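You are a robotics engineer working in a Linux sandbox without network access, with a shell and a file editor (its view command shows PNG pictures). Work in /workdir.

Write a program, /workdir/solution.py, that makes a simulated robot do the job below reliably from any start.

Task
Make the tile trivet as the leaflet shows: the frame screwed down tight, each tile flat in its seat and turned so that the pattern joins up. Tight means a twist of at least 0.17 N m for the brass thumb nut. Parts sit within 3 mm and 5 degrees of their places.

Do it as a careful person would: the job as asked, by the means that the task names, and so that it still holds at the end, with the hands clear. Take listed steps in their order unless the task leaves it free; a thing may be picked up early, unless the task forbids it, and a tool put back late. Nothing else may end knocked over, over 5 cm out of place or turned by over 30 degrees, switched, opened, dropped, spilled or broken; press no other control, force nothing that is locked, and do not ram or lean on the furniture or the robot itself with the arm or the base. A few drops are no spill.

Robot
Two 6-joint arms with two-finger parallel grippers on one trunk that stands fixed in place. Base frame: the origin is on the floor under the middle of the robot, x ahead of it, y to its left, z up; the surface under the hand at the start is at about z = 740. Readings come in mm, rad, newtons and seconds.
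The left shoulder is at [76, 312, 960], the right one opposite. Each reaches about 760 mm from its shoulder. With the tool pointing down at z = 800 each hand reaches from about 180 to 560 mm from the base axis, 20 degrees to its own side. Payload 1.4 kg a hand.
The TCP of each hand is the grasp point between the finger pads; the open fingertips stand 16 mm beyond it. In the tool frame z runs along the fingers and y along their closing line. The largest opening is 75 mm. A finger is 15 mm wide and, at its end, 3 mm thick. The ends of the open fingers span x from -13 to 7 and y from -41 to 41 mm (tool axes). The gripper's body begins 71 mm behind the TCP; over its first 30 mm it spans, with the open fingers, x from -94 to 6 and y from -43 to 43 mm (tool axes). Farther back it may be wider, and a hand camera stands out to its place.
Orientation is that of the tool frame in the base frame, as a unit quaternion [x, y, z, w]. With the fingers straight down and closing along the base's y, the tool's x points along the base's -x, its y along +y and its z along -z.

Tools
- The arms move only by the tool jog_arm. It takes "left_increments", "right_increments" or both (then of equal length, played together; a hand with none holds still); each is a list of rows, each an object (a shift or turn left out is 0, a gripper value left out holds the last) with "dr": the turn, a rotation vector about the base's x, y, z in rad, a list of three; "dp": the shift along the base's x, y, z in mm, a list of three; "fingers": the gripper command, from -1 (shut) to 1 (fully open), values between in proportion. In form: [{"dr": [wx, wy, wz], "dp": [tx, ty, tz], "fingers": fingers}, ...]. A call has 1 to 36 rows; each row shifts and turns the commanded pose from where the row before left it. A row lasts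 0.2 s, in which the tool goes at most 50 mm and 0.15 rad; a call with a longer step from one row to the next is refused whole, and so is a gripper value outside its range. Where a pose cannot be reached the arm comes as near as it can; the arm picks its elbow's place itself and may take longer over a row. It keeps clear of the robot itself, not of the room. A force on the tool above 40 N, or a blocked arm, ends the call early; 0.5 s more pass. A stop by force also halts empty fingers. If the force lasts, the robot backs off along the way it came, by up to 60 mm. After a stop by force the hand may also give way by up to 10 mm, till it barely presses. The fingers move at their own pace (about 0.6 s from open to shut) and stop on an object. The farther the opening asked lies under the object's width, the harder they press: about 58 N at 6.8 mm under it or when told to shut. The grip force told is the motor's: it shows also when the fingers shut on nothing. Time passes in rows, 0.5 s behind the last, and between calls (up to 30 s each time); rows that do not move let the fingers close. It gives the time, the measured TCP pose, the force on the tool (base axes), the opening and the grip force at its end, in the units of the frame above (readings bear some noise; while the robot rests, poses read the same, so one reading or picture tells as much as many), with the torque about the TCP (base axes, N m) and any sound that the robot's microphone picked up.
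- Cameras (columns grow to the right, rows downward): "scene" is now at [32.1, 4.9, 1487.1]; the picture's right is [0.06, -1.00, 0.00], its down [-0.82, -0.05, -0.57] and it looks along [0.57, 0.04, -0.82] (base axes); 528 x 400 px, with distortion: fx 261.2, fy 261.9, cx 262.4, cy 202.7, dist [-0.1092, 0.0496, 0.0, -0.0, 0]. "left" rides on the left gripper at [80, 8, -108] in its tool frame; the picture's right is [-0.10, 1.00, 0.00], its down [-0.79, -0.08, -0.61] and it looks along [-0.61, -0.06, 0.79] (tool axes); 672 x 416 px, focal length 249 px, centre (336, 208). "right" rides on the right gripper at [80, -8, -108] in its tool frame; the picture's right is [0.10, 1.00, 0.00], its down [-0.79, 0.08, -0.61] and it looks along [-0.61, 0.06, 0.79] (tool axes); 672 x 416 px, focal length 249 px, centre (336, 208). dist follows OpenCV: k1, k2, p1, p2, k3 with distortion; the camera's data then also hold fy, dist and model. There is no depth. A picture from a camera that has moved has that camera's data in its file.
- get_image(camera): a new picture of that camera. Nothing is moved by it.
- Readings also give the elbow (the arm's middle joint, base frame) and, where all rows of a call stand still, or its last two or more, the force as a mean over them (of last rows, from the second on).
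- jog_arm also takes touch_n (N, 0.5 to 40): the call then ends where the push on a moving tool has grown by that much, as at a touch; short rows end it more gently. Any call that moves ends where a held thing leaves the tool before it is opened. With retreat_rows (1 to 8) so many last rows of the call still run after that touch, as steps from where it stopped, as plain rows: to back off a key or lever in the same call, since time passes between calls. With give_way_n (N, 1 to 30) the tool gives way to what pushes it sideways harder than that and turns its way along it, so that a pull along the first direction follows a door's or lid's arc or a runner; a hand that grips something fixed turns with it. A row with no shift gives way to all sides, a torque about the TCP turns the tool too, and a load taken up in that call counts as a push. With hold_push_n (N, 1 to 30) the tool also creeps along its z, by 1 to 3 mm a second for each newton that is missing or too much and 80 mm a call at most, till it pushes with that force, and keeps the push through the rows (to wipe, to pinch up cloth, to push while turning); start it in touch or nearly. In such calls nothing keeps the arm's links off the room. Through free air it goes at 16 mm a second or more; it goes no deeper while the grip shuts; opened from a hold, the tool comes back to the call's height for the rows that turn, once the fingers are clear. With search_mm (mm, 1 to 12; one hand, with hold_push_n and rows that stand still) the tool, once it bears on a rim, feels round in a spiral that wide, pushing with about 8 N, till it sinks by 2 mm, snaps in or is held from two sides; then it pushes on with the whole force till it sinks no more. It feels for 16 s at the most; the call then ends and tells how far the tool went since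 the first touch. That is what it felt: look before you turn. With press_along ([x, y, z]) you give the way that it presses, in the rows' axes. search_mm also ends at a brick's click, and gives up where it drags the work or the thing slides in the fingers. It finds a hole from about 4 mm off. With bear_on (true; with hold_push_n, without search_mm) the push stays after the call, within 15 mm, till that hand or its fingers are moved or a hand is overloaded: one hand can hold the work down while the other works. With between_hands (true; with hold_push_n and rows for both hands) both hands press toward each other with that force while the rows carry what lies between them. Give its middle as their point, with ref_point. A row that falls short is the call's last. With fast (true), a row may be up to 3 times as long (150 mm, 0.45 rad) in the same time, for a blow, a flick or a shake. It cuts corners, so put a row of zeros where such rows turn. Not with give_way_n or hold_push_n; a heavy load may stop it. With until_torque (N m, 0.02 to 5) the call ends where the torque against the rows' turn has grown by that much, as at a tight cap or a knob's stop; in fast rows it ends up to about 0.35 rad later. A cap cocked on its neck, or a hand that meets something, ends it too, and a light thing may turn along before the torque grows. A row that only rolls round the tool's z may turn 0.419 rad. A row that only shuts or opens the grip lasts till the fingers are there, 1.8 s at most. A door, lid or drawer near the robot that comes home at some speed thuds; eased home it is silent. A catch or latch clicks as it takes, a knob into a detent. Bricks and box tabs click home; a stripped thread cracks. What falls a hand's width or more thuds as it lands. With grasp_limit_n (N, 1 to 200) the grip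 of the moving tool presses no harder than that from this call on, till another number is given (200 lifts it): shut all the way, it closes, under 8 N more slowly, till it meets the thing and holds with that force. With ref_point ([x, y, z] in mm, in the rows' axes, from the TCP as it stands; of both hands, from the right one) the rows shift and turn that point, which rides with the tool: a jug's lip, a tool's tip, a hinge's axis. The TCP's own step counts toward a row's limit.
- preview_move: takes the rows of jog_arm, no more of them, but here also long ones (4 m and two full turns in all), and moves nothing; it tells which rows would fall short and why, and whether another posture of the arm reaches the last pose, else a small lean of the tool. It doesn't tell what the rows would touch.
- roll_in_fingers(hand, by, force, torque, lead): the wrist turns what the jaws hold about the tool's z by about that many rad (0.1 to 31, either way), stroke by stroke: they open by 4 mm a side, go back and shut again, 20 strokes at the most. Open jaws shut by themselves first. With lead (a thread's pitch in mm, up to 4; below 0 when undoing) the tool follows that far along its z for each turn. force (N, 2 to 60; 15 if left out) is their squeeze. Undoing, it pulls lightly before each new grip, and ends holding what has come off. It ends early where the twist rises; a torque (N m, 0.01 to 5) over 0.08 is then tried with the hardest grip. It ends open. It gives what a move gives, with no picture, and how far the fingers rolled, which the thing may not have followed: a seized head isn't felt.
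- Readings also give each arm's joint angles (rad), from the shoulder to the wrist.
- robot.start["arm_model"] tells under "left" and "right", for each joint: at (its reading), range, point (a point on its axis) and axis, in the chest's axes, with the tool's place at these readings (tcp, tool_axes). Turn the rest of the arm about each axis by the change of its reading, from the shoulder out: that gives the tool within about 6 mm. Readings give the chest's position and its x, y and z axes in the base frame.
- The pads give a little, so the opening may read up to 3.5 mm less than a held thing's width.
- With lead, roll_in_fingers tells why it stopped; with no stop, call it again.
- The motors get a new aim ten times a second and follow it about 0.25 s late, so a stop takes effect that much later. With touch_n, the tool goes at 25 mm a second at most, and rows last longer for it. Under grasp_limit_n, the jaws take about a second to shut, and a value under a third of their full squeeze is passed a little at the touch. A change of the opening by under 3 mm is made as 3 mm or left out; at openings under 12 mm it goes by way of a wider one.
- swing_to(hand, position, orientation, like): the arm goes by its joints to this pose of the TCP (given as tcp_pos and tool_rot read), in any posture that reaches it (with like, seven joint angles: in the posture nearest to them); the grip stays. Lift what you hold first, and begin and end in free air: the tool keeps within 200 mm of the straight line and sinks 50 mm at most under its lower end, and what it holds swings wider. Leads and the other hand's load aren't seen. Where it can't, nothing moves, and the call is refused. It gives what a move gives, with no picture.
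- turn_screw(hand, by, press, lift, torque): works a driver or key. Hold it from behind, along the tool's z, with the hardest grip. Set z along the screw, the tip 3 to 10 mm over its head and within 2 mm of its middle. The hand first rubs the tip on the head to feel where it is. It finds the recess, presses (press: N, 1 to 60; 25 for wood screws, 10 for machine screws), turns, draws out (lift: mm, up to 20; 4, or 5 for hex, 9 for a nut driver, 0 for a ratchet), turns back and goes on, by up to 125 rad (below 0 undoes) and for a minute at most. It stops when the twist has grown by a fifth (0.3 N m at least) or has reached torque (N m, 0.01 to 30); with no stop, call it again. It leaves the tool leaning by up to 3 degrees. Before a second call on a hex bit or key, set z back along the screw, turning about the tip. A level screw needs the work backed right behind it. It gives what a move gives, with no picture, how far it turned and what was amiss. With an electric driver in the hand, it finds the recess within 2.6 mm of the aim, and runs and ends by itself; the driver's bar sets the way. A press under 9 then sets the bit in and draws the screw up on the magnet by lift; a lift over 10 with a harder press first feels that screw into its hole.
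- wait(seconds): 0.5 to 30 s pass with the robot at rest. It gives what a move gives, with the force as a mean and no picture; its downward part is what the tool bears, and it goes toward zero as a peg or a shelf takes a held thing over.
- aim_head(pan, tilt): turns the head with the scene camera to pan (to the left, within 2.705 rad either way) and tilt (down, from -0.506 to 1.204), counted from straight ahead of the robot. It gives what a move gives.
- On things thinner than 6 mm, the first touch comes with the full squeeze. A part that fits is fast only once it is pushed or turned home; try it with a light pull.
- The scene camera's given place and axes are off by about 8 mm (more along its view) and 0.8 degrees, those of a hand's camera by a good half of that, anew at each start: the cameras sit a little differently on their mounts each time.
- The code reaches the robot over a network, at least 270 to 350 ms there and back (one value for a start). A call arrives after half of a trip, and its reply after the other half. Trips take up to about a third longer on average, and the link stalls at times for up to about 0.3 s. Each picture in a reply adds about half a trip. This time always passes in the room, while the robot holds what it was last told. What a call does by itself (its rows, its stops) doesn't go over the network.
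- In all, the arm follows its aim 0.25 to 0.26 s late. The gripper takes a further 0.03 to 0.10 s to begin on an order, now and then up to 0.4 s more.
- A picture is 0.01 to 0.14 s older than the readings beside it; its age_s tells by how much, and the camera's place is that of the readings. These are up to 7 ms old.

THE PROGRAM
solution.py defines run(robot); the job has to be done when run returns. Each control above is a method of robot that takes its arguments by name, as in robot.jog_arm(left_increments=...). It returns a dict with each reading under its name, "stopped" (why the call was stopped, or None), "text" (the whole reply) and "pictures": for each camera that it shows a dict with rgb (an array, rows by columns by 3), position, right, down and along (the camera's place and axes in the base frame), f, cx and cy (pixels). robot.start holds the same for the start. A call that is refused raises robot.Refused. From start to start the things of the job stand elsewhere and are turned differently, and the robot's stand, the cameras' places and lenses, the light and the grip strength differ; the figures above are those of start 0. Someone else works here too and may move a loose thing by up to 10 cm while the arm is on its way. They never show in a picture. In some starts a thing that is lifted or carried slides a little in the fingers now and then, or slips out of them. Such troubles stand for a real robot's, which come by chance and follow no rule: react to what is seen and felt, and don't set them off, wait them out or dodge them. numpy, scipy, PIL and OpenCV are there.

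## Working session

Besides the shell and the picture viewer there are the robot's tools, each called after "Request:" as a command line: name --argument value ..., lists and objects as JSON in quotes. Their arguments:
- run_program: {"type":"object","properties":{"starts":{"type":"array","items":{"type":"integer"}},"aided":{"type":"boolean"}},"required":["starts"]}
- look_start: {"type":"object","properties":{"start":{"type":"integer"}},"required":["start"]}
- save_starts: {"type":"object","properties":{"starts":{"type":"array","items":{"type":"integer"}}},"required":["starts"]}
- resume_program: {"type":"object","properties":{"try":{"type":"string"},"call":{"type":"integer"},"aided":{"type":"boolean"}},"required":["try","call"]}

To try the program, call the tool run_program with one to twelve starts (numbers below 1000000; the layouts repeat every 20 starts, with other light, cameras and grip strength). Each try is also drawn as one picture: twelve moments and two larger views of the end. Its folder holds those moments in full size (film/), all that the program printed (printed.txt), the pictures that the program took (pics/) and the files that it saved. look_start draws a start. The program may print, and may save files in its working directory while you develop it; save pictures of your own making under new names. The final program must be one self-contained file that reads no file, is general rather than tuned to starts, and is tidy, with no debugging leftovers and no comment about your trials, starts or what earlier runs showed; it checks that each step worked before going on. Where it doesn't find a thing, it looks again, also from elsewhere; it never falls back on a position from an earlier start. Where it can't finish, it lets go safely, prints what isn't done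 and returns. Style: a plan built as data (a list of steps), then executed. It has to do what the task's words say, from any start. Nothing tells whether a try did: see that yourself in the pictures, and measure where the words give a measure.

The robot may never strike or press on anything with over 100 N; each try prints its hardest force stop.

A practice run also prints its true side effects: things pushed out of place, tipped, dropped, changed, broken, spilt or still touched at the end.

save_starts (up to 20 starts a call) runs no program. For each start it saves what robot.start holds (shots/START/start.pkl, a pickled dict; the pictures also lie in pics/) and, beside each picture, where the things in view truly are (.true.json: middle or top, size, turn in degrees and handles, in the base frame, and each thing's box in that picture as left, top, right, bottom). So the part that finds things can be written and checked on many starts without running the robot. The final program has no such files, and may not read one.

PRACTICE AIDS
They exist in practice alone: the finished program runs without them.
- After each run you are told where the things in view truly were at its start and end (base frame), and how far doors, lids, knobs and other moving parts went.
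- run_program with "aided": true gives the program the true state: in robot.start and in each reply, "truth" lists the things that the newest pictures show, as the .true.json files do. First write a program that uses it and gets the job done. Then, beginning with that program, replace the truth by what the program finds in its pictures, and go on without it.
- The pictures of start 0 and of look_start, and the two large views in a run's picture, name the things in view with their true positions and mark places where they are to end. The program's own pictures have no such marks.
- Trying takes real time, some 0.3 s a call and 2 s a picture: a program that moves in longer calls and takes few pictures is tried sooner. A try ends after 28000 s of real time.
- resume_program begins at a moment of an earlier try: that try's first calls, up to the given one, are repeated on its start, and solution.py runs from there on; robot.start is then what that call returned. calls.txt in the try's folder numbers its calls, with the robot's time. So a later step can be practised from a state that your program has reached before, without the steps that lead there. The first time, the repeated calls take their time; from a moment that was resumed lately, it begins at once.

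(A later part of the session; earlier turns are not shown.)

```bash
cd /workdir && cat src/j_work.py src/k_run.py
```

```text
# ---------------------------------------------------------------- picking up and putting down

HOVER = 45.0
STRETCH = 7.0  # the cost from which on a grip is too far out to be sure
NEAR, FAR = 450.0, 635.0  # from an arm's base
DRAGGING_PRESS = 7.0
LEAST_HOLD = 8.0  # an opening under this means empty fingers
FREE_X = np.array([MAT_X[0] - 68, MAT_X[0] - 105])  # where parts may be set down, from the base's middle


def tip_tolerance(mm, up):
    return tolerance(np.eye(4), (mm, mm, up), (2.5, 2.5, 2))


class Handler(Bench):
    """Carries parts about."""

    def __init__(self, robot):
        super().__init__(robot)
        self.shunned = collections.Counter()  # added cost of (hand, grip) pairs that have failed

    def in_the_way(self, part):
        """Everything but the table and this part."""
        return Obstacles([part_box(other) for other in self.parts if other is not part] + fixture_boxes(self.board)[1:])

    def free_table(self):
        return [(x, y) for x in self.board[0, 3] + FREE_X for y in range(-420, 421, 60)]

    def stops(self, part, y=0):
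        """The options for setting a part down on the free table, near a y and turned every way."""
        kind, others, obstacles = part.kind, self.in_the_way(part), self.obstacles(part)
        turns = [turn(z=angle) for angle in np.arange(0, kind.period - 1e-6, np.pi / 4)]
        if tilt_of(part.T) > 45 * DEG:
            turns += [toppled(np.eye(4), angle, tilt) for angle in np.arange(8) * np.pi / 4 for tilt in (SIDE_REST, 100 * DEG)]
        found, spots = [], 0
        for point in sorted(self.free_table(), key=lambda point: abs(point[1] - y) - point[0]):
            places = [self.resting(kind, shift(*point) @ T) for T in turns]
            points = [apply(T, surface_of(kind)) for T in places]
            places = [T for T, p in zip(places, points) if others.distances(p).min() > 28 and p[:, 0].min() > 230]
            found += [options(self.hands, kind, T, obstacles) for T in places]
            spots += bool(places)
            if spots == 4:
                break
        return found

    def ways_to_take(self, part, obstacles=None):
        T = part.T if part.astray else self.resting(part.kind, part.T)
        ways = options(self.hands, part.kind, T, obstacles or self.obstacles(part))
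        ways.cost += [[self.shunned[hand, grip] for grip in grips_for(part.kind)] for hand in self.hands]
        return ways

    def approach(self, part, choose):
        """Brings a hand over a part for the move that choose finds for it, choosing anew after a close look."""
        move = choose(part)
        for _ in range(4):
            if move.hand is None:
                return move
            hand, planned = move.hand, move.start @ move.grip.tool
            log("TAKE", part.kind.name, describe(move))  # DEV
            self.give_room(hand)
            hand.travel(shift(z=HOVER) @ planned, move.grip.opening)
            self.inspect(hand, part)
            move = choose(part)
            if move.hand is hand:
                change = gap(move.start @ move.grip.tool, planned)
                if norm(change[:3]) < 30 and norm(change[3:]) < 50 * DEG:
                    return move
        raise Trouble(f"the {part.kind.name} keeps being somewhere else")

    def take(self, part, move):
        """Lowers the open fingers round a part, looking as they go, grips it and sees how it is held."""
        hand, grip, above = move.hand, move.grip, part.kind.size[2] + 2
        log("  with", describe(move), show(gap(part.T, np.eye(4))), truth_near(part.T))  # DEV
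        part.T = pose(part.T[:3, 3], move.start[:3, :3])
        hand.reach(shift(z=above + 1) @ part.T @ grip.tool, grip.opening)
        for height, mm, up in ((above - 1, 2.5, 3), (0, 2, 0.7), (0, 2, 0.7), (0, 2, 0.8), (0, 2.5, 1)):
            self.follow_part(hand, part)
            goal, weight = shift(z=height) @ part.T @ grip.tool, tip_tolerance(mm, up)
            log("  tip off", show(gap(hand.tool @ pose(TIP), goal @ pose(TIP))))  # DEV
            if hand.miss(goal, pose(TIP), weight) < 1:
                if not height:
                    break
                goal = part.T @ grip.tool
            if norm(gap(goal, hand.tool)[:3]) > 7:
                hand.reach(goal, step=6)
            else:
                hand.settle(goal, weight, tries=2)
        if norm(gap(hand.tool @ pose(TIP), goal @ pose(TIP))[:3]) > 9:
            raise Trouble(f"the fingers do not get to the {part.kind.name}")
        hand.set_fingers(0, rows=4)
        log("  closed", hand.opening, hand.reply[hand.name + "_finger_force"])  # DEV
        if hand.opening < LEAST_HOLD:
            raise Trouble(f"the fingers missed the {part.kind.name}")
        hand.held, hand.hold = part, inv(hand.tool) @ part.T
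        hand.hold[1, 3] = inv(grip.tool)[1, 3]
        hand.reach(shift(z=16) @ hand.tool, step=6)
        self.see_held(hand, hand.look(), anew=True)
        log("  hold off", show(gap(hand.hold, inv(grip.tool))), hand.opening)  # DEV

    def let_go(self, hand, room):
        """Opens by so much beyond the part and lifts the fingers off it."""
        part = hand.held
        hand.send([hand.q])
        part.T, part.astray, hand.held = hand.tool @ hand.hold, False, None
        hand.set_fingers(min(hand.opening + 2 + room, FULL_OPENING), rows=4)
        hand.reach(shift(z=25) @ hand.tool, step=7)

    def set_down(self, hand, place):
        hand.travel(shift(z=8) @ place @ inv(hand.hold))
        self.see_held(hand, hand.look())
        hand.reach(shift(z=-1) @ place @ inv(hand.hold), step=4)
        self.let_go(hand, 10)

    def put_aside(self, hand):
        """Lays what a hand holds on the free table, as level as the hand can."""
        others, up = self.in_the_way(hand.held), hand.hold[:3, 2]
        lean = np.clip(np.arctan2(-up[0], -up[2]), -20 * DEG, 44 * DEG)

        def worth(tool):
            points = apply(tool @ hand.hold, surface_of(hand.held.kind))
            room = min(others.distances(points).min(), 3 * others.clearance(tool, hand.opening + 12), points[:, 0].min() - 200, 35)
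            return room - 3 * reach_cost(hand, tool) - apart(tool, hand.tool) / 50

        tools = [hand_pose((*point, SAFE_Z), bearing(hand.name, point) + swing * DEG, lean)
                 for point in self.free_table() for swing in (0, -45, 45, -90, 90)]
        tool = max((shift(z=TABLE_Z - 1 - hand.lowest(T)) @ T for T in tools), key=worth)
        log("ASIDE", hand.held.kind.name, tool[:3, 3])  # DEV
        hand.travel(shift(z=12) @ tool)
        hand.reach(tool, step=4)
        self.let_go(hand, 10)

    def pressing_pose(self, part, points, hands, rolls=(0, -90, 90)):
        """The hand and pose that put the shut fingertips on a part, best on the first point; leaning far, they slip."""
        obstacles, ways = self.obstacles(part), []
        for hand, point, swing, lean, roll in itertools.product(hands, points, (0, -25, 25), (24, 33, 40, 46, 4), rolls):
            tool = fingertip_pose(point, bearing(hand.name, point) + swing * DEG, lean * DEG, roll * DEG)
            cost = reach_cost(hand, tool) + 2 * max(0.0, 1.25 - hand.joints_for(tool)[2]) + lean / 30 + 3 * (not 20 < lean <= 40)
            cost += (abs(roll) + abs(swing)) / 200 + norm(point - points[0]) / 10
            if np.isfinite(cost):
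                crowding = max(0.0, 3 - obstacles.clearance(shift(z=2) @ tool, 8))
                ways.append((cost + crowding + apart(tool, hand.tool) / 400 + norm(gap(tool, hand.tool)[3:]) / 8, hand, tool))
        if not ways:
            raise Trouble(f"no hand gets at the {part.kind.name}")
        log("  pressing", round(min(w[0] for w in ways), 1), [(w[1].name, round(tilt_of(w[2] @ FINGERS_DOWN) / DEG), w[1].joints_for(w[2]).round(2).tolist()) for w in [min(ways, key=lambda way: way[0])]])  # DEV
        return min(ways, key=lambda way: way[0])[1:]

    def slide(self, hand, tool, path, press, sway=0):
        """Sets the shut fingertips down at a pose, scrapes along a path that counts from there, and lifts them."""
        hand.reach(shift(z=8) @ tool, step=7)
        hand.settle(shift(z=8) @ tool, tip_tolerance(3, 2), tries=3)
        hand.reach(shift(z=-1) @ tool, step=5)
        log("  tip off", show(gap(hand.tool @ pose(TIP), tool @ pose(TIP))))  # DEV
        with contextlib.suppress(Stopped):
            hand.scrape([shift(*point) @ tool for point in path], press)
            if sway:
                hand.wiggle(press / 2, sway, 1)
        log("  slid", show(gap(hand.tool @ pose(TIP), tool @ pose(TIP))), path[-1], hand.reply[hand.name + "_contact_force"])  # DEV
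        hand.reach(shift(*path[-1], 20) @ tool, step=7)
        hand.take_command()

    def plan_drag(self, part):
        """The hand, its pose on a part's top, and the free way along which it brings the part nearest."""
        others, middle = self.in_the_way(part), part.T[:3, 3]
        outline = apply(part.T, surface_of(part.kind))
        outline[:, 2] = MAT_Z + 5

        def left_to_go(choice):
            hand, way = choice
            blocked = np.mean([others.distances(outline + share * way).min() < 3 for share in np.linspace(0.15, 1, 7)])
            too_near = max(0.0, self.board[0, 3] + FREE_X[0] - middle[0] - way[0])
            return max(span(hand.name, middle + way), NEAR) + span(hand.name, middle) + 80 * blocked + 2 * too_near

        ways = [length * point for point in circle(0, 0, 0, 1, 24) for length in (30, 60)]
        hand, way = min(itertools.product(self.hands, ways), key=left_to_go)
        top = pose(middle) @ turn(z=bearing(hand.name, middle))
        shares = (0.2, 0, -0.18, -0.36) if part.kind is NUT else (0, -0.18, -0.36)  # a nut pulled by its near side falls over
        points = apply(top, [(share * part.kind.size[1], 0, part.kind.size[2] / 2) for share in shares])
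        return *self.pressing_pose(part, points, [hand]), way

    def drag(self, part):
        hand, tool, way = self.plan_drag(part)
        for _ in range(3):
            looking, planned = hand, tool
            self.give_room(hand)
            hand.travel(shift(z=35) @ tool, 0)
            self.inspect(hand, part)
            hand, tool, way = self.plan_drag(part)
            if hand is looking and apart(tool, planned) < 25 and norm(gap(tool, planned)[3:]) < 30 * DEG:
                log("DRAG", part.kind.name, show(gap(part.T, np.eye(4))), way, truth_near(part.T))  # DEV
                self.slide(hand, tool, np.linspace((0, 0), way[:2], int(norm(way) / 5)), DRAGGING_PRESS + part.failures)
                part.T = pose(0.9 * way) @ part.T
                self.inspect(hand, part)
                log("  dragged to", show(gap(part.T, np.eye(4))), truth_near(part.T))  # DEV
                return

    def bring_within_reach(self, part):
        """Drags a part nearer while the hands could take it only at a stretch or not at all."""
        for _ in range(5):
            far = min(span(name, part.T[:, 3]) for name in SIDE) > FAR
            if part.kind in RAILS or cheapest(part.kind, self.ways_to_take(part)) < (STRETCH + 2.5 - part.failures if far else np.inf):
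                return
            self.drag(part)

    def fetch(self, part):
        """Brings a part forward to the free table."""
        def choose(part):
            here = self.ways_to_take(part)
            return min((best_move(self.hands, part.kind, here, stop) for stop in stops), key=lambda move: move.cost, default=Move(np.inf))

        for _ in range(3):
            self.bring_within_reach(part)
            stops = self.stops(part, 240 * np.sign(part.T[1, 3]))
            move = self.approach(part, choose)
            if move.hand:
                self.take(part, move)
                return self.set_down(move.hand, move.end)
        raise Trouble(f"no hand can take the {part.kind.name}")

    def fetch_from_behind(self):
        """Brings forward the parts that would be hard to take once the trivet has grown in front of them."""
        self.survey()
        trivet = [part_box(Part(seat.kind, self.board @ seat.T, seat)) for seat in SEATS]
        later = Obstacles(fixture_boxes(self.board) + trivet)
        for part in self.loose():
            if part.kind not in RAILS and part.T[0, 3] > self.board[0, 3] and cheapest(part.kind, self.ways_to_take(part, later)) > STRETCH:
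                self.fetch(part)

    def clear_way(self, parts):
        """Fetches another part that keeps the hands from all of these."""
        for part, other in sorted(itertools.product(parts, self.loose()), key=lambda pair: apart(pair[0].T, pair[1].T)):
            if other is not part and apart(part.T, other.T) < 200 and np.isfinite(cheapest(other.kind, self.ways_to_take(other))):
                if np.isfinite(cheapest(part.kind, self.ways_to_take(part, self.obstacles(part, other)))):
                    return self.fetch(other)
        self.fetch(parts[0])

    def free_hands(self):
        """Whatever has happened: lays down what is held, lets go of what is gripped, and lifts the hands."""
        self.surveyed = False
        for hand in self.hands:
            hand.send([hand.q] * 3)
            if hand.held and hand.opening < LEAST_HOLD:
                log("DROPPED", hand.held.kind.name, hand.tool[:3, 3])  # DEV
                hand.held.T, hand.held.astray, hand.held = hand.tool @ hand.hold, True, None
            if hand.lowest(hand.tool) < SAFE_Z - 5:
                if not hand.held:
                    hand.set_fingers(min(hand.opening + 10, FULL_OPENING))
                hand.reach(hand.raised(hand.tool), step=7)
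            hand.take_command()
            if hand.held:
                self.put_aside(hand)


# ---------------------------------------------------------------- fitting parts


def seat_tolerance(kind, place, mm, up):
    along, across = np.broadcast_to(mm, 2)
    if kind in RAILS:
        return tolerance(place, (along, across, up), (4, 0.7, along * 0.5))
    return tolerance(place, (along, across, up), (1.8, 1.8, 30 if kind is NUT else 1.0))


def bearing_points(kind, at):
    """Where a part bears on its seat, given its pose in the seat's frame; they lie at height 0 when it sits."""
    points = [(-STUD, 0, 0), (STUD, 0, 0)] if kind in RAILS else [(0, 0, 0)] if kind is NUT else np.c_[SIGNS, np.zeros(4)] * 25
    down = np.array([0, 0, kind.size[2] / 2])
    return apply(at, points - down) + down


def height_over(kind, at):
    return bearing_points(kind, at)[:, 2].max()


def sits(seat, at):
    """Whether a part is in its seat, given its pose in the seat's frame; a tile on a rib is tilted by 4 degrees."""
    if seat.kind is NUT:
        return norm(at[:2, 3]) < 3.5 and at[2, 3] < seat.stop + 3.5
    if seat.kind in RAILS:
        flat = height_over(seat.kind, at) < 1.7 and tilt_of(at) < 1.8 * DEG
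    else:
        flat = at[2, 3] < 2.1 and tilt_of(at) < 2.2 * DEG
    return flat and norm(at[:2, 3]) < 3 and abs(yaw_of(at)) < 3 * DEG


class Fitter(Handler):
    """Brings parts into their seats, watching part and base in the same picture."""
< truncated lines 288-360 >
... return
            if sway:
                hand.wiggle(1.5, sway)
            elif left > 4:
                hand.reach(T @ shift(z=height - 1) @ inv(hand.hold), step=4)
            else:
                hand.sink(left + 1.5)

    def lay(self, hand, place, drop):
        """Moves a tile out against the frame, which guides it, and lowers it between the ribs."""
        outward = np.sign(place[:2, 3].round())
        if outward.any():
            height = drop if outward.all() else max(drop, 5.5)
            hand.reach(hand.board @ shift(*((4.5 if outward.all() else 1.6) * outward), height) @ place @ inv(hand.hold), step=4)
        if not outward.all():
            room = np.abs(place[:2, :2].T) @ np.where(outward, 2.0, 0.5)
            at = self.line_up(hand, place, shift(*(0.3 * outward), max(drop, RIB_HEIGHT)) @ place, room, tries=6)
            hand.sink(height_over(hand.held.kind, at) - drop + 1)

    def insert(self, hand, seat, place, grip):
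        part, kind = hand.held, seat.kind
        entry = seat.gates[0].over(place) if seat.gates else shift(z=RIB_HEIGHT) @ place
        tip, _ = min(tipped(kind), key=lambda way: way[1] + reach_cost(hand, self.board @ entry @ way[0] @ inv(hand.hold)))
        drop = 0 if kind is NUT else min(7.0, drop_height(self.obstacles(part), self.board @ place @ inv(hand.hold), grip))
        log("INSERT", seat.name, "drop", drop, "slant", tilt_of(tip) / DEG)  # DEV
        hand.travel(self.board @ shift(z=9) @ entry @ tip @ inv(hand.hold))
        for gate in seat.gates:  # past its first gate a part cannot stray any more, and may be rubbed in
            if gate.height > drop + 1.5 and not self.pass_gate(hand, place, gate, tip) and gate is seat.gates[0]:
                raise Trouble(f"the {kind.name} does not go in")
        if kind in TILES:
            self.lay(hand, place, drop)
        elif tilt_of(tip) < 7 * DEG:
            self.bottom_out(hand, place, max(drop, seat.stop))
        self.let_go(hand, 5)
        self.confirm(hand, part, seat, place)

    def see_seated(self, hand, view, part, place, height):
        """The pose of a part in the frame of a place on the base, where it is expected at a height."""
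        kind, expected = part.kind, shift(z=height) @ place
        board = self.see_board(hand, view, [(inv(view.camera) @ self.board_for(hand) @ expected, kind.faces)], part)
        if kind is NUT:
            trials = [(expected, (0.5, 0.5, 2.5), (0.3, 0.3, 0.01))]
        else:
            slants = [shift(z=4) @ turn(x=x * DEG, y=y * DEG / (4 if kind in RAILS else 1)) for x, y in ((10, 0), (-10, 0), (0, 10), (0, -10))]
            trials = [(expected, (0.8, 0.8, 2), (3, 3, 1))] + [(expected @ slant, (3, 3, 3), (5, 5, 3)) for slant in slants]
        found = best_fit(self.see_part(hand, view, part, board @ T, mm, degrees, shadowed=True) for T, mm, degrees in trials)
        trace(hand, view, "seated", found)  # DEV
        at = inv(board @ place) @ view.camera @ found.T
        log("  seated", show(gap(at, np.eye(4))), "height", round(height_over(kind, at), 1), round(found.agree, 2), truth_near(board @ place))  # DEV
        return at, found.agree

    def rub(self, part, spot, press):
        """Bears on a spot of a part that hangs in its seat, pushes it downhill and sways it."""
        hand, tool = self.pressing_pose(part, apply(part.T, [spot]), self.hands)
        log("RUB", hand.name, press)  # DEV
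        self.give_room(hand)
        hand.travel(shift(z=16) @ tool, 0)
        view = hand.look()
        tool = self.see_board(hand, view, [(inv(view.camera) @ part.T, part.kind.faces)], part) @ inv(self.board) @ tool
        downhill = part.T[:2, 2] / max(norm(part.T[:2, 2]), 0.02) * (part.kind in TILES)
        self.slide(hand, tool, np.outer(np.linspace(0, 8, 5), downhill), press, 6)

    def go_to_see(self, part, place):
        """Brings a hand's camera before a part that is at a place on the base; gives that hand."""
        hand, tool = self.pressing_pose(part, apply(self.board @ place, [(0, 0, part.kind.size[2] / 2)]), self.hands, (0,))
        self.give_room(hand)
        hand.travel(shift(z=30) @ tool, 0)
        return hand

    def confirm(self, hand, part, seat, place):
        """Checks that a part sits in its seat, and rubs it in where it hangs."""
        part.seat, part.astray = None, True
        for rubs_left in (3, 2, 1, 0):
            at, agree = self.see_seated(hand, hand.look(), part, place, seat.stop)
            if agree < 0.4:
                raise Lost(f"the {seat.name} is not in its seat")
            if sits(seat, at):
                part.T = self.board @ place @ shift(*np.clip(at[:2, 3], -0.5, 0.5), seat.stop) @ turn(z=yaw_of(at))
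                part.seat, part.astray = seat, False
                return
            part.T = self.board @ place @ at
            if part.kind is NUT or not rubs_left:
                raise Trouble(f"the {seat.name} does not sit in its seat")
            higher = (-62 * np.sign(at[2, 0]) * (-1) ** rubs_left, np.clip(100 * at[2, 1], -6, 6)) if part.kind in RAILS else (0, 0)
            self.rub(part, (*higher, part.kind.size[2] / 2), 11 - 2 * rubs_left)
            hand = self.go_to_see(part, place)

    def revisit(self, part, seat):
        """Goes to look at a part that seems to be in its seat."""
        place = nearest_twin(seat.kind, seat.T, inv(self.board) @ part.T)
        self.confirm(self.go_to_see(part, place), part, seat, place)

    def part_in(self, seat):
        return next((part for part in self.parts if part.seat is seat), None)

    def carry(self, seat):
        """Takes the handiest loose part a step on toward a seat: into it, or to the table for another grip."""
        kind, goal = seat.kind, self.board @ seat.T
        if not self.loose(kind):
            raise Lost(f"no {kind.name} is to be seen")
        for part in self.loose(kind):
            turned = 0 if kind is NUT else abs(wrap(yaw_of(part.T) - yaw_of(goal), kind.period))
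            if part.astray and apart(part.T, goal) < 12 and turned < 15 * DEG:
                if part.failures < 2 or part.failures % 2 or not np.isfinite(cheapest(kind, self.ways_to_take(part))):
                    part.failures += 1
                    return self.revisit(part, seat)
        there = options(self.hands, kind, goal, self.obstacles(*(part for part in self.loose(kind) if part.astray)), seated=True)
        known_stops = functools.cache(lambda part, toppled: self.stops(part))

        def choose(part):
            return first_move(self.hands, kind, self.ways_to_take(part), there, lambda: known_stops(part, tilt_of(part.T) > 45 * DEG))

        costs = {part: choose(part).cost + 2 * part.failures - 50 * part.astray for part in self.loose(kind)}
        part = min(costs, key=costs.get)
        if not np.isfinite(costs[part]):
            return self.clear_way(self.loose(kind))
        self.bring_within_reach(part)
        part.failures += 1
        move = self.approach(part, choose)
        if move.hand is None:
            return
        self.shunned[move.hand, move.grip] += 1
        self.take(part, move)
        if move.final:
            self.insert(move.hand, seat, inv(self.board) @ move.end, move.grip)
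        else:
            self.set_down(move.hand, move.end)
        self.shunned[move.hand, move.grip] -= 1
        part.failures = 0

    def install(self, seat):
        for _ in range(6):
            self.survey()
            if self.part_in(seat):
                return
            self.carry(seat)
        if not self.part_in(seat):
            raise Trouble(f"no way was found to bring a {seat.kind.name} to its seat")

    def review(self):
        """Looks at all the tiles once more, and goes to any that does not seem to lie flat."""
        for seat in TILE_SEATS:
            self.install(seat)
        hand = self.nearer_hand(self.board[:3, 3])
        view, doubtful = self.overlook(hand, self.board[:3, 3], 0, 12, 60, 70), []
        for seat in TILE_SEATS:
            at, agree = self.see_seated(hand, view, self.part_in(seat), seat.T, 0)
            if agree < 0.5 or not sits(seat, at):
                doubtful.append(seat)
        for seat in doubtful:
            self.revisit(self.part_in(seat), seat)


# ---------------------------------------------------------------- screwing

NUT_OPENING, SOUND_GRIP = 42.0, 21.0
THREAD_PITCH = 1.0
FEELING_TURN = 18 * DEG
TIGHT = 0.2  # N m beyond the friction of the arm and the thread


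class Assembler(Fitter):
    """Also screws the nuts down."""

    def nut_height(self, hand, part):
        """How far a nut stands above the frame: reckoned from its turns, and corrected by a look.

        From low down the base's distance is unsure, so later looks from there change its pose only a little.
        """
        seat, before = part.seat, hand.board
        place = self.board @ seat.T
        height = part.T[2, 3] - place[2, 3]
        at, agree = self.see_seated(hand, hand.look(), part, seat.T, height)
        if agree < 0.25:
            part.seat, part.astray = None, True
            raise Lost("a thumb nut is not on its stud")
        if before is not None:
            change = np.clip(0.35 * gap(hand.board @ seat.T, before @ seat.T), -0.6, 0.6)
            hand.board = moved(before @ seat.T, change) @ inv(seat.T)
        height = max(height + 0.6 * agree * (at[2, 3] - height), -0.5)
        part.T = shift(z=height) @ place
        return height

    def stroke(self, hand, axis, angle, idle):
        """Grips a nut and turns it, first a short way to feel its twist; gives that, and the angle made."""
        hand.set_fingers(0, rows=1)
        if hand.opening < SOUND_GRIP:
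            log("  rim", hand.opening)  # DEV
            raise Stopped("the fingers caught the nut by its rim")
        start, friction = hand.tool, min(np.median(idle or [0.1]), 0.15)
        twist = hand.twist(axis, start, 0, -FEELING_TURN) - friction
        idle.append(twist + friction)
        log("  felt", round(twist + friction, 2), round(twist, 2), hand.reply[hand.name + "_contact_force"], hand.opening)  # DEV
        if twist < TIGHT / 2:
            hand.twist(axis, start, -FEELING_TURN, angle, until_torque=min(TIGHT + 0.03 - twist, 0.22))
        elif twist < TIGHT + 0.04:
            twist = max(twist, hand.twist(axis, start, -FEELING_TURN, -1.7 * FEELING_TURN) - friction)
            log("     then", round(twist, 2))  # DEV
        hand.send([hand.q])
        return twist, angle / 2 + wrap(yaw_of(hand.tool @ inv(start)) - angle / 2)

    def tighten(self, seat):
        """Screws a nut down stroke by stroke, till it stands on the frame and its twist is felt twice."""
        self.install(seat)
        part = self.part_in(seat)
        hand, tool = screwing_grip(self.hands, self.board @ seat.T)
        back, fore = stroke_ends(hand, self.board @ seat.T, tool)
        middle, idle, tight = inv(self.board @ seat.T) @ tool, [], 0
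        log("TIGHTEN", seat.name, hand.name, round(back / DEG), round(fore / DEG), "lean", round(tilt_of(tool @ FINGERS_DOWN) / DEG))  # DEV

        def grip_at(angle):
            return self.board_for(hand) @ inv(self.board) @ pose(part.T[:3, 3], (self.board @ seat.T)[:3, :3]) @ turn(z=angle) @ middle

        def come_down():
            hand.travel(shift(z=16) @ grip_at(back), NUT_OPENING)
            self.nut_height(hand, part)
            hand.reach(grip_at(back), step=6)

        def rise():
            hand.set_fingers(NUT_OPENING, rows=2)
            hand.reach(shift(z=22) @ hand.tool, step=7)
            hand.take_command()

        self.give_room(hand)
        come_down()
        for _ in range(int(12 * 2 * np.pi / (back - fore)) + 12):
            height, turned = self.nut_height(hand, part), None
            hand.settle(grip_at(back), tip_tolerance(2.5, 1.8), tries=3)
            log("  tip off", show(gap(hand.tool @ pose(TIP), grip_at(back) @ pose(TIP))))  # DEV
            if hand.miss(grip_at(back), pose(TIP), tip_tolerance(3.5, 2.8)) < 1.2:
                with contextlib.suppress(Stopped):
                    twist, turned = self.stroke(hand, hand.board @ seat.T, fore - back, idle)
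            if turned is None:
                rise()
                come_down()
                continue
            log("  turned", round(turned / DEG), "height", round(height, 1))  # DEV
            tight = tight + (twist >= TIGHT) if twist >= TIGHT / 2 and height < 3 else 0
            if tight == 2:
                return rise()
            part.T = shift(z=THREAD_PITCH * turned / (2 * np.pi)) @ part.T
            hand.set_fingers(NUT_OPENING, rows=2)
            hand.follow([hand.joints_for(grip_at(angle)) for angle in eased(back + turned, back, 0.125)])
            hand.command += 0.6 * (hand.q - hand.command)
        raise Trouble(f"the {seat.name} does not come tight")

# ---------------------------------------------------------------- the plan

ATTEMPTS = 8


@dataclass
class Step:
    words: str
    action: object
    arguments: tuple = ()


def make_plan(job):
    """The leaflet's steps in their order, after getting to know the bench."""
    plan = [Step("raise the hands", job.free_hands), Step("find the base", job.find_board)]
    plan += [Step(f"calibrate the {hand.name} hand", job.calibrate, (hand,)) for hand in job.hands]
    plan += [Step("fetch what lies behind the base", job.fetch_from_behind)]
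    plan += [Step(f"put on the {seat.name}", job.install, (seat,)) for seat in RAIL_SEATS]
    for seat in NUT_SEATS:
        plan += [Step(f"put on the {seat.name}", job.install, (seat,)), Step(f"tighten the {seat.name}", job.tighten, (seat,))]
    plan += [Step(f"lay the {seat.name}", job.install, (seat,)) for seat in TILE_SEATS]
    return plan + [Step("check that the tiles lie flat", job.review)]


def carry_out(job, step):
    """Does a step, starting it afresh with free hands where it goes wrong; tells whether it is done."""
    for attempt in range(ATTEMPTS):
        try:
            if attempt:
                job.free_hands()
            step.action(*step.arguments)
            checkpoint(job, step.words)  # DEV
            return True
        except (Trouble, job.robot.Refused, np.linalg.LinAlgError, cv2.error) as trouble:
            log("TROUBLE", step.words, ":", trouble, "" if isinstance(trouble, Trouble) else traceback.format_exc())  # DEV
            print(f"Could not {step.words}: {trouble}.")
    return False


def execute(job, plan):
    done = len(list(itertools.takewhile(lambda step: carry_out(job, step), plan)))
    last_steps = [Step("let go", job.free_hands), Step("take the hands away", job.give_room, (None,))]
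    left = plan[done:] + [step for step in last_steps if not carry_out(job, step)]
    print("Not done: " + "; ".join(step.words for step in left) + "." if left else "The trivet is made.")


def run(robot):
    job = Assembler(robot)
    execute(job, make_plan(job))
```

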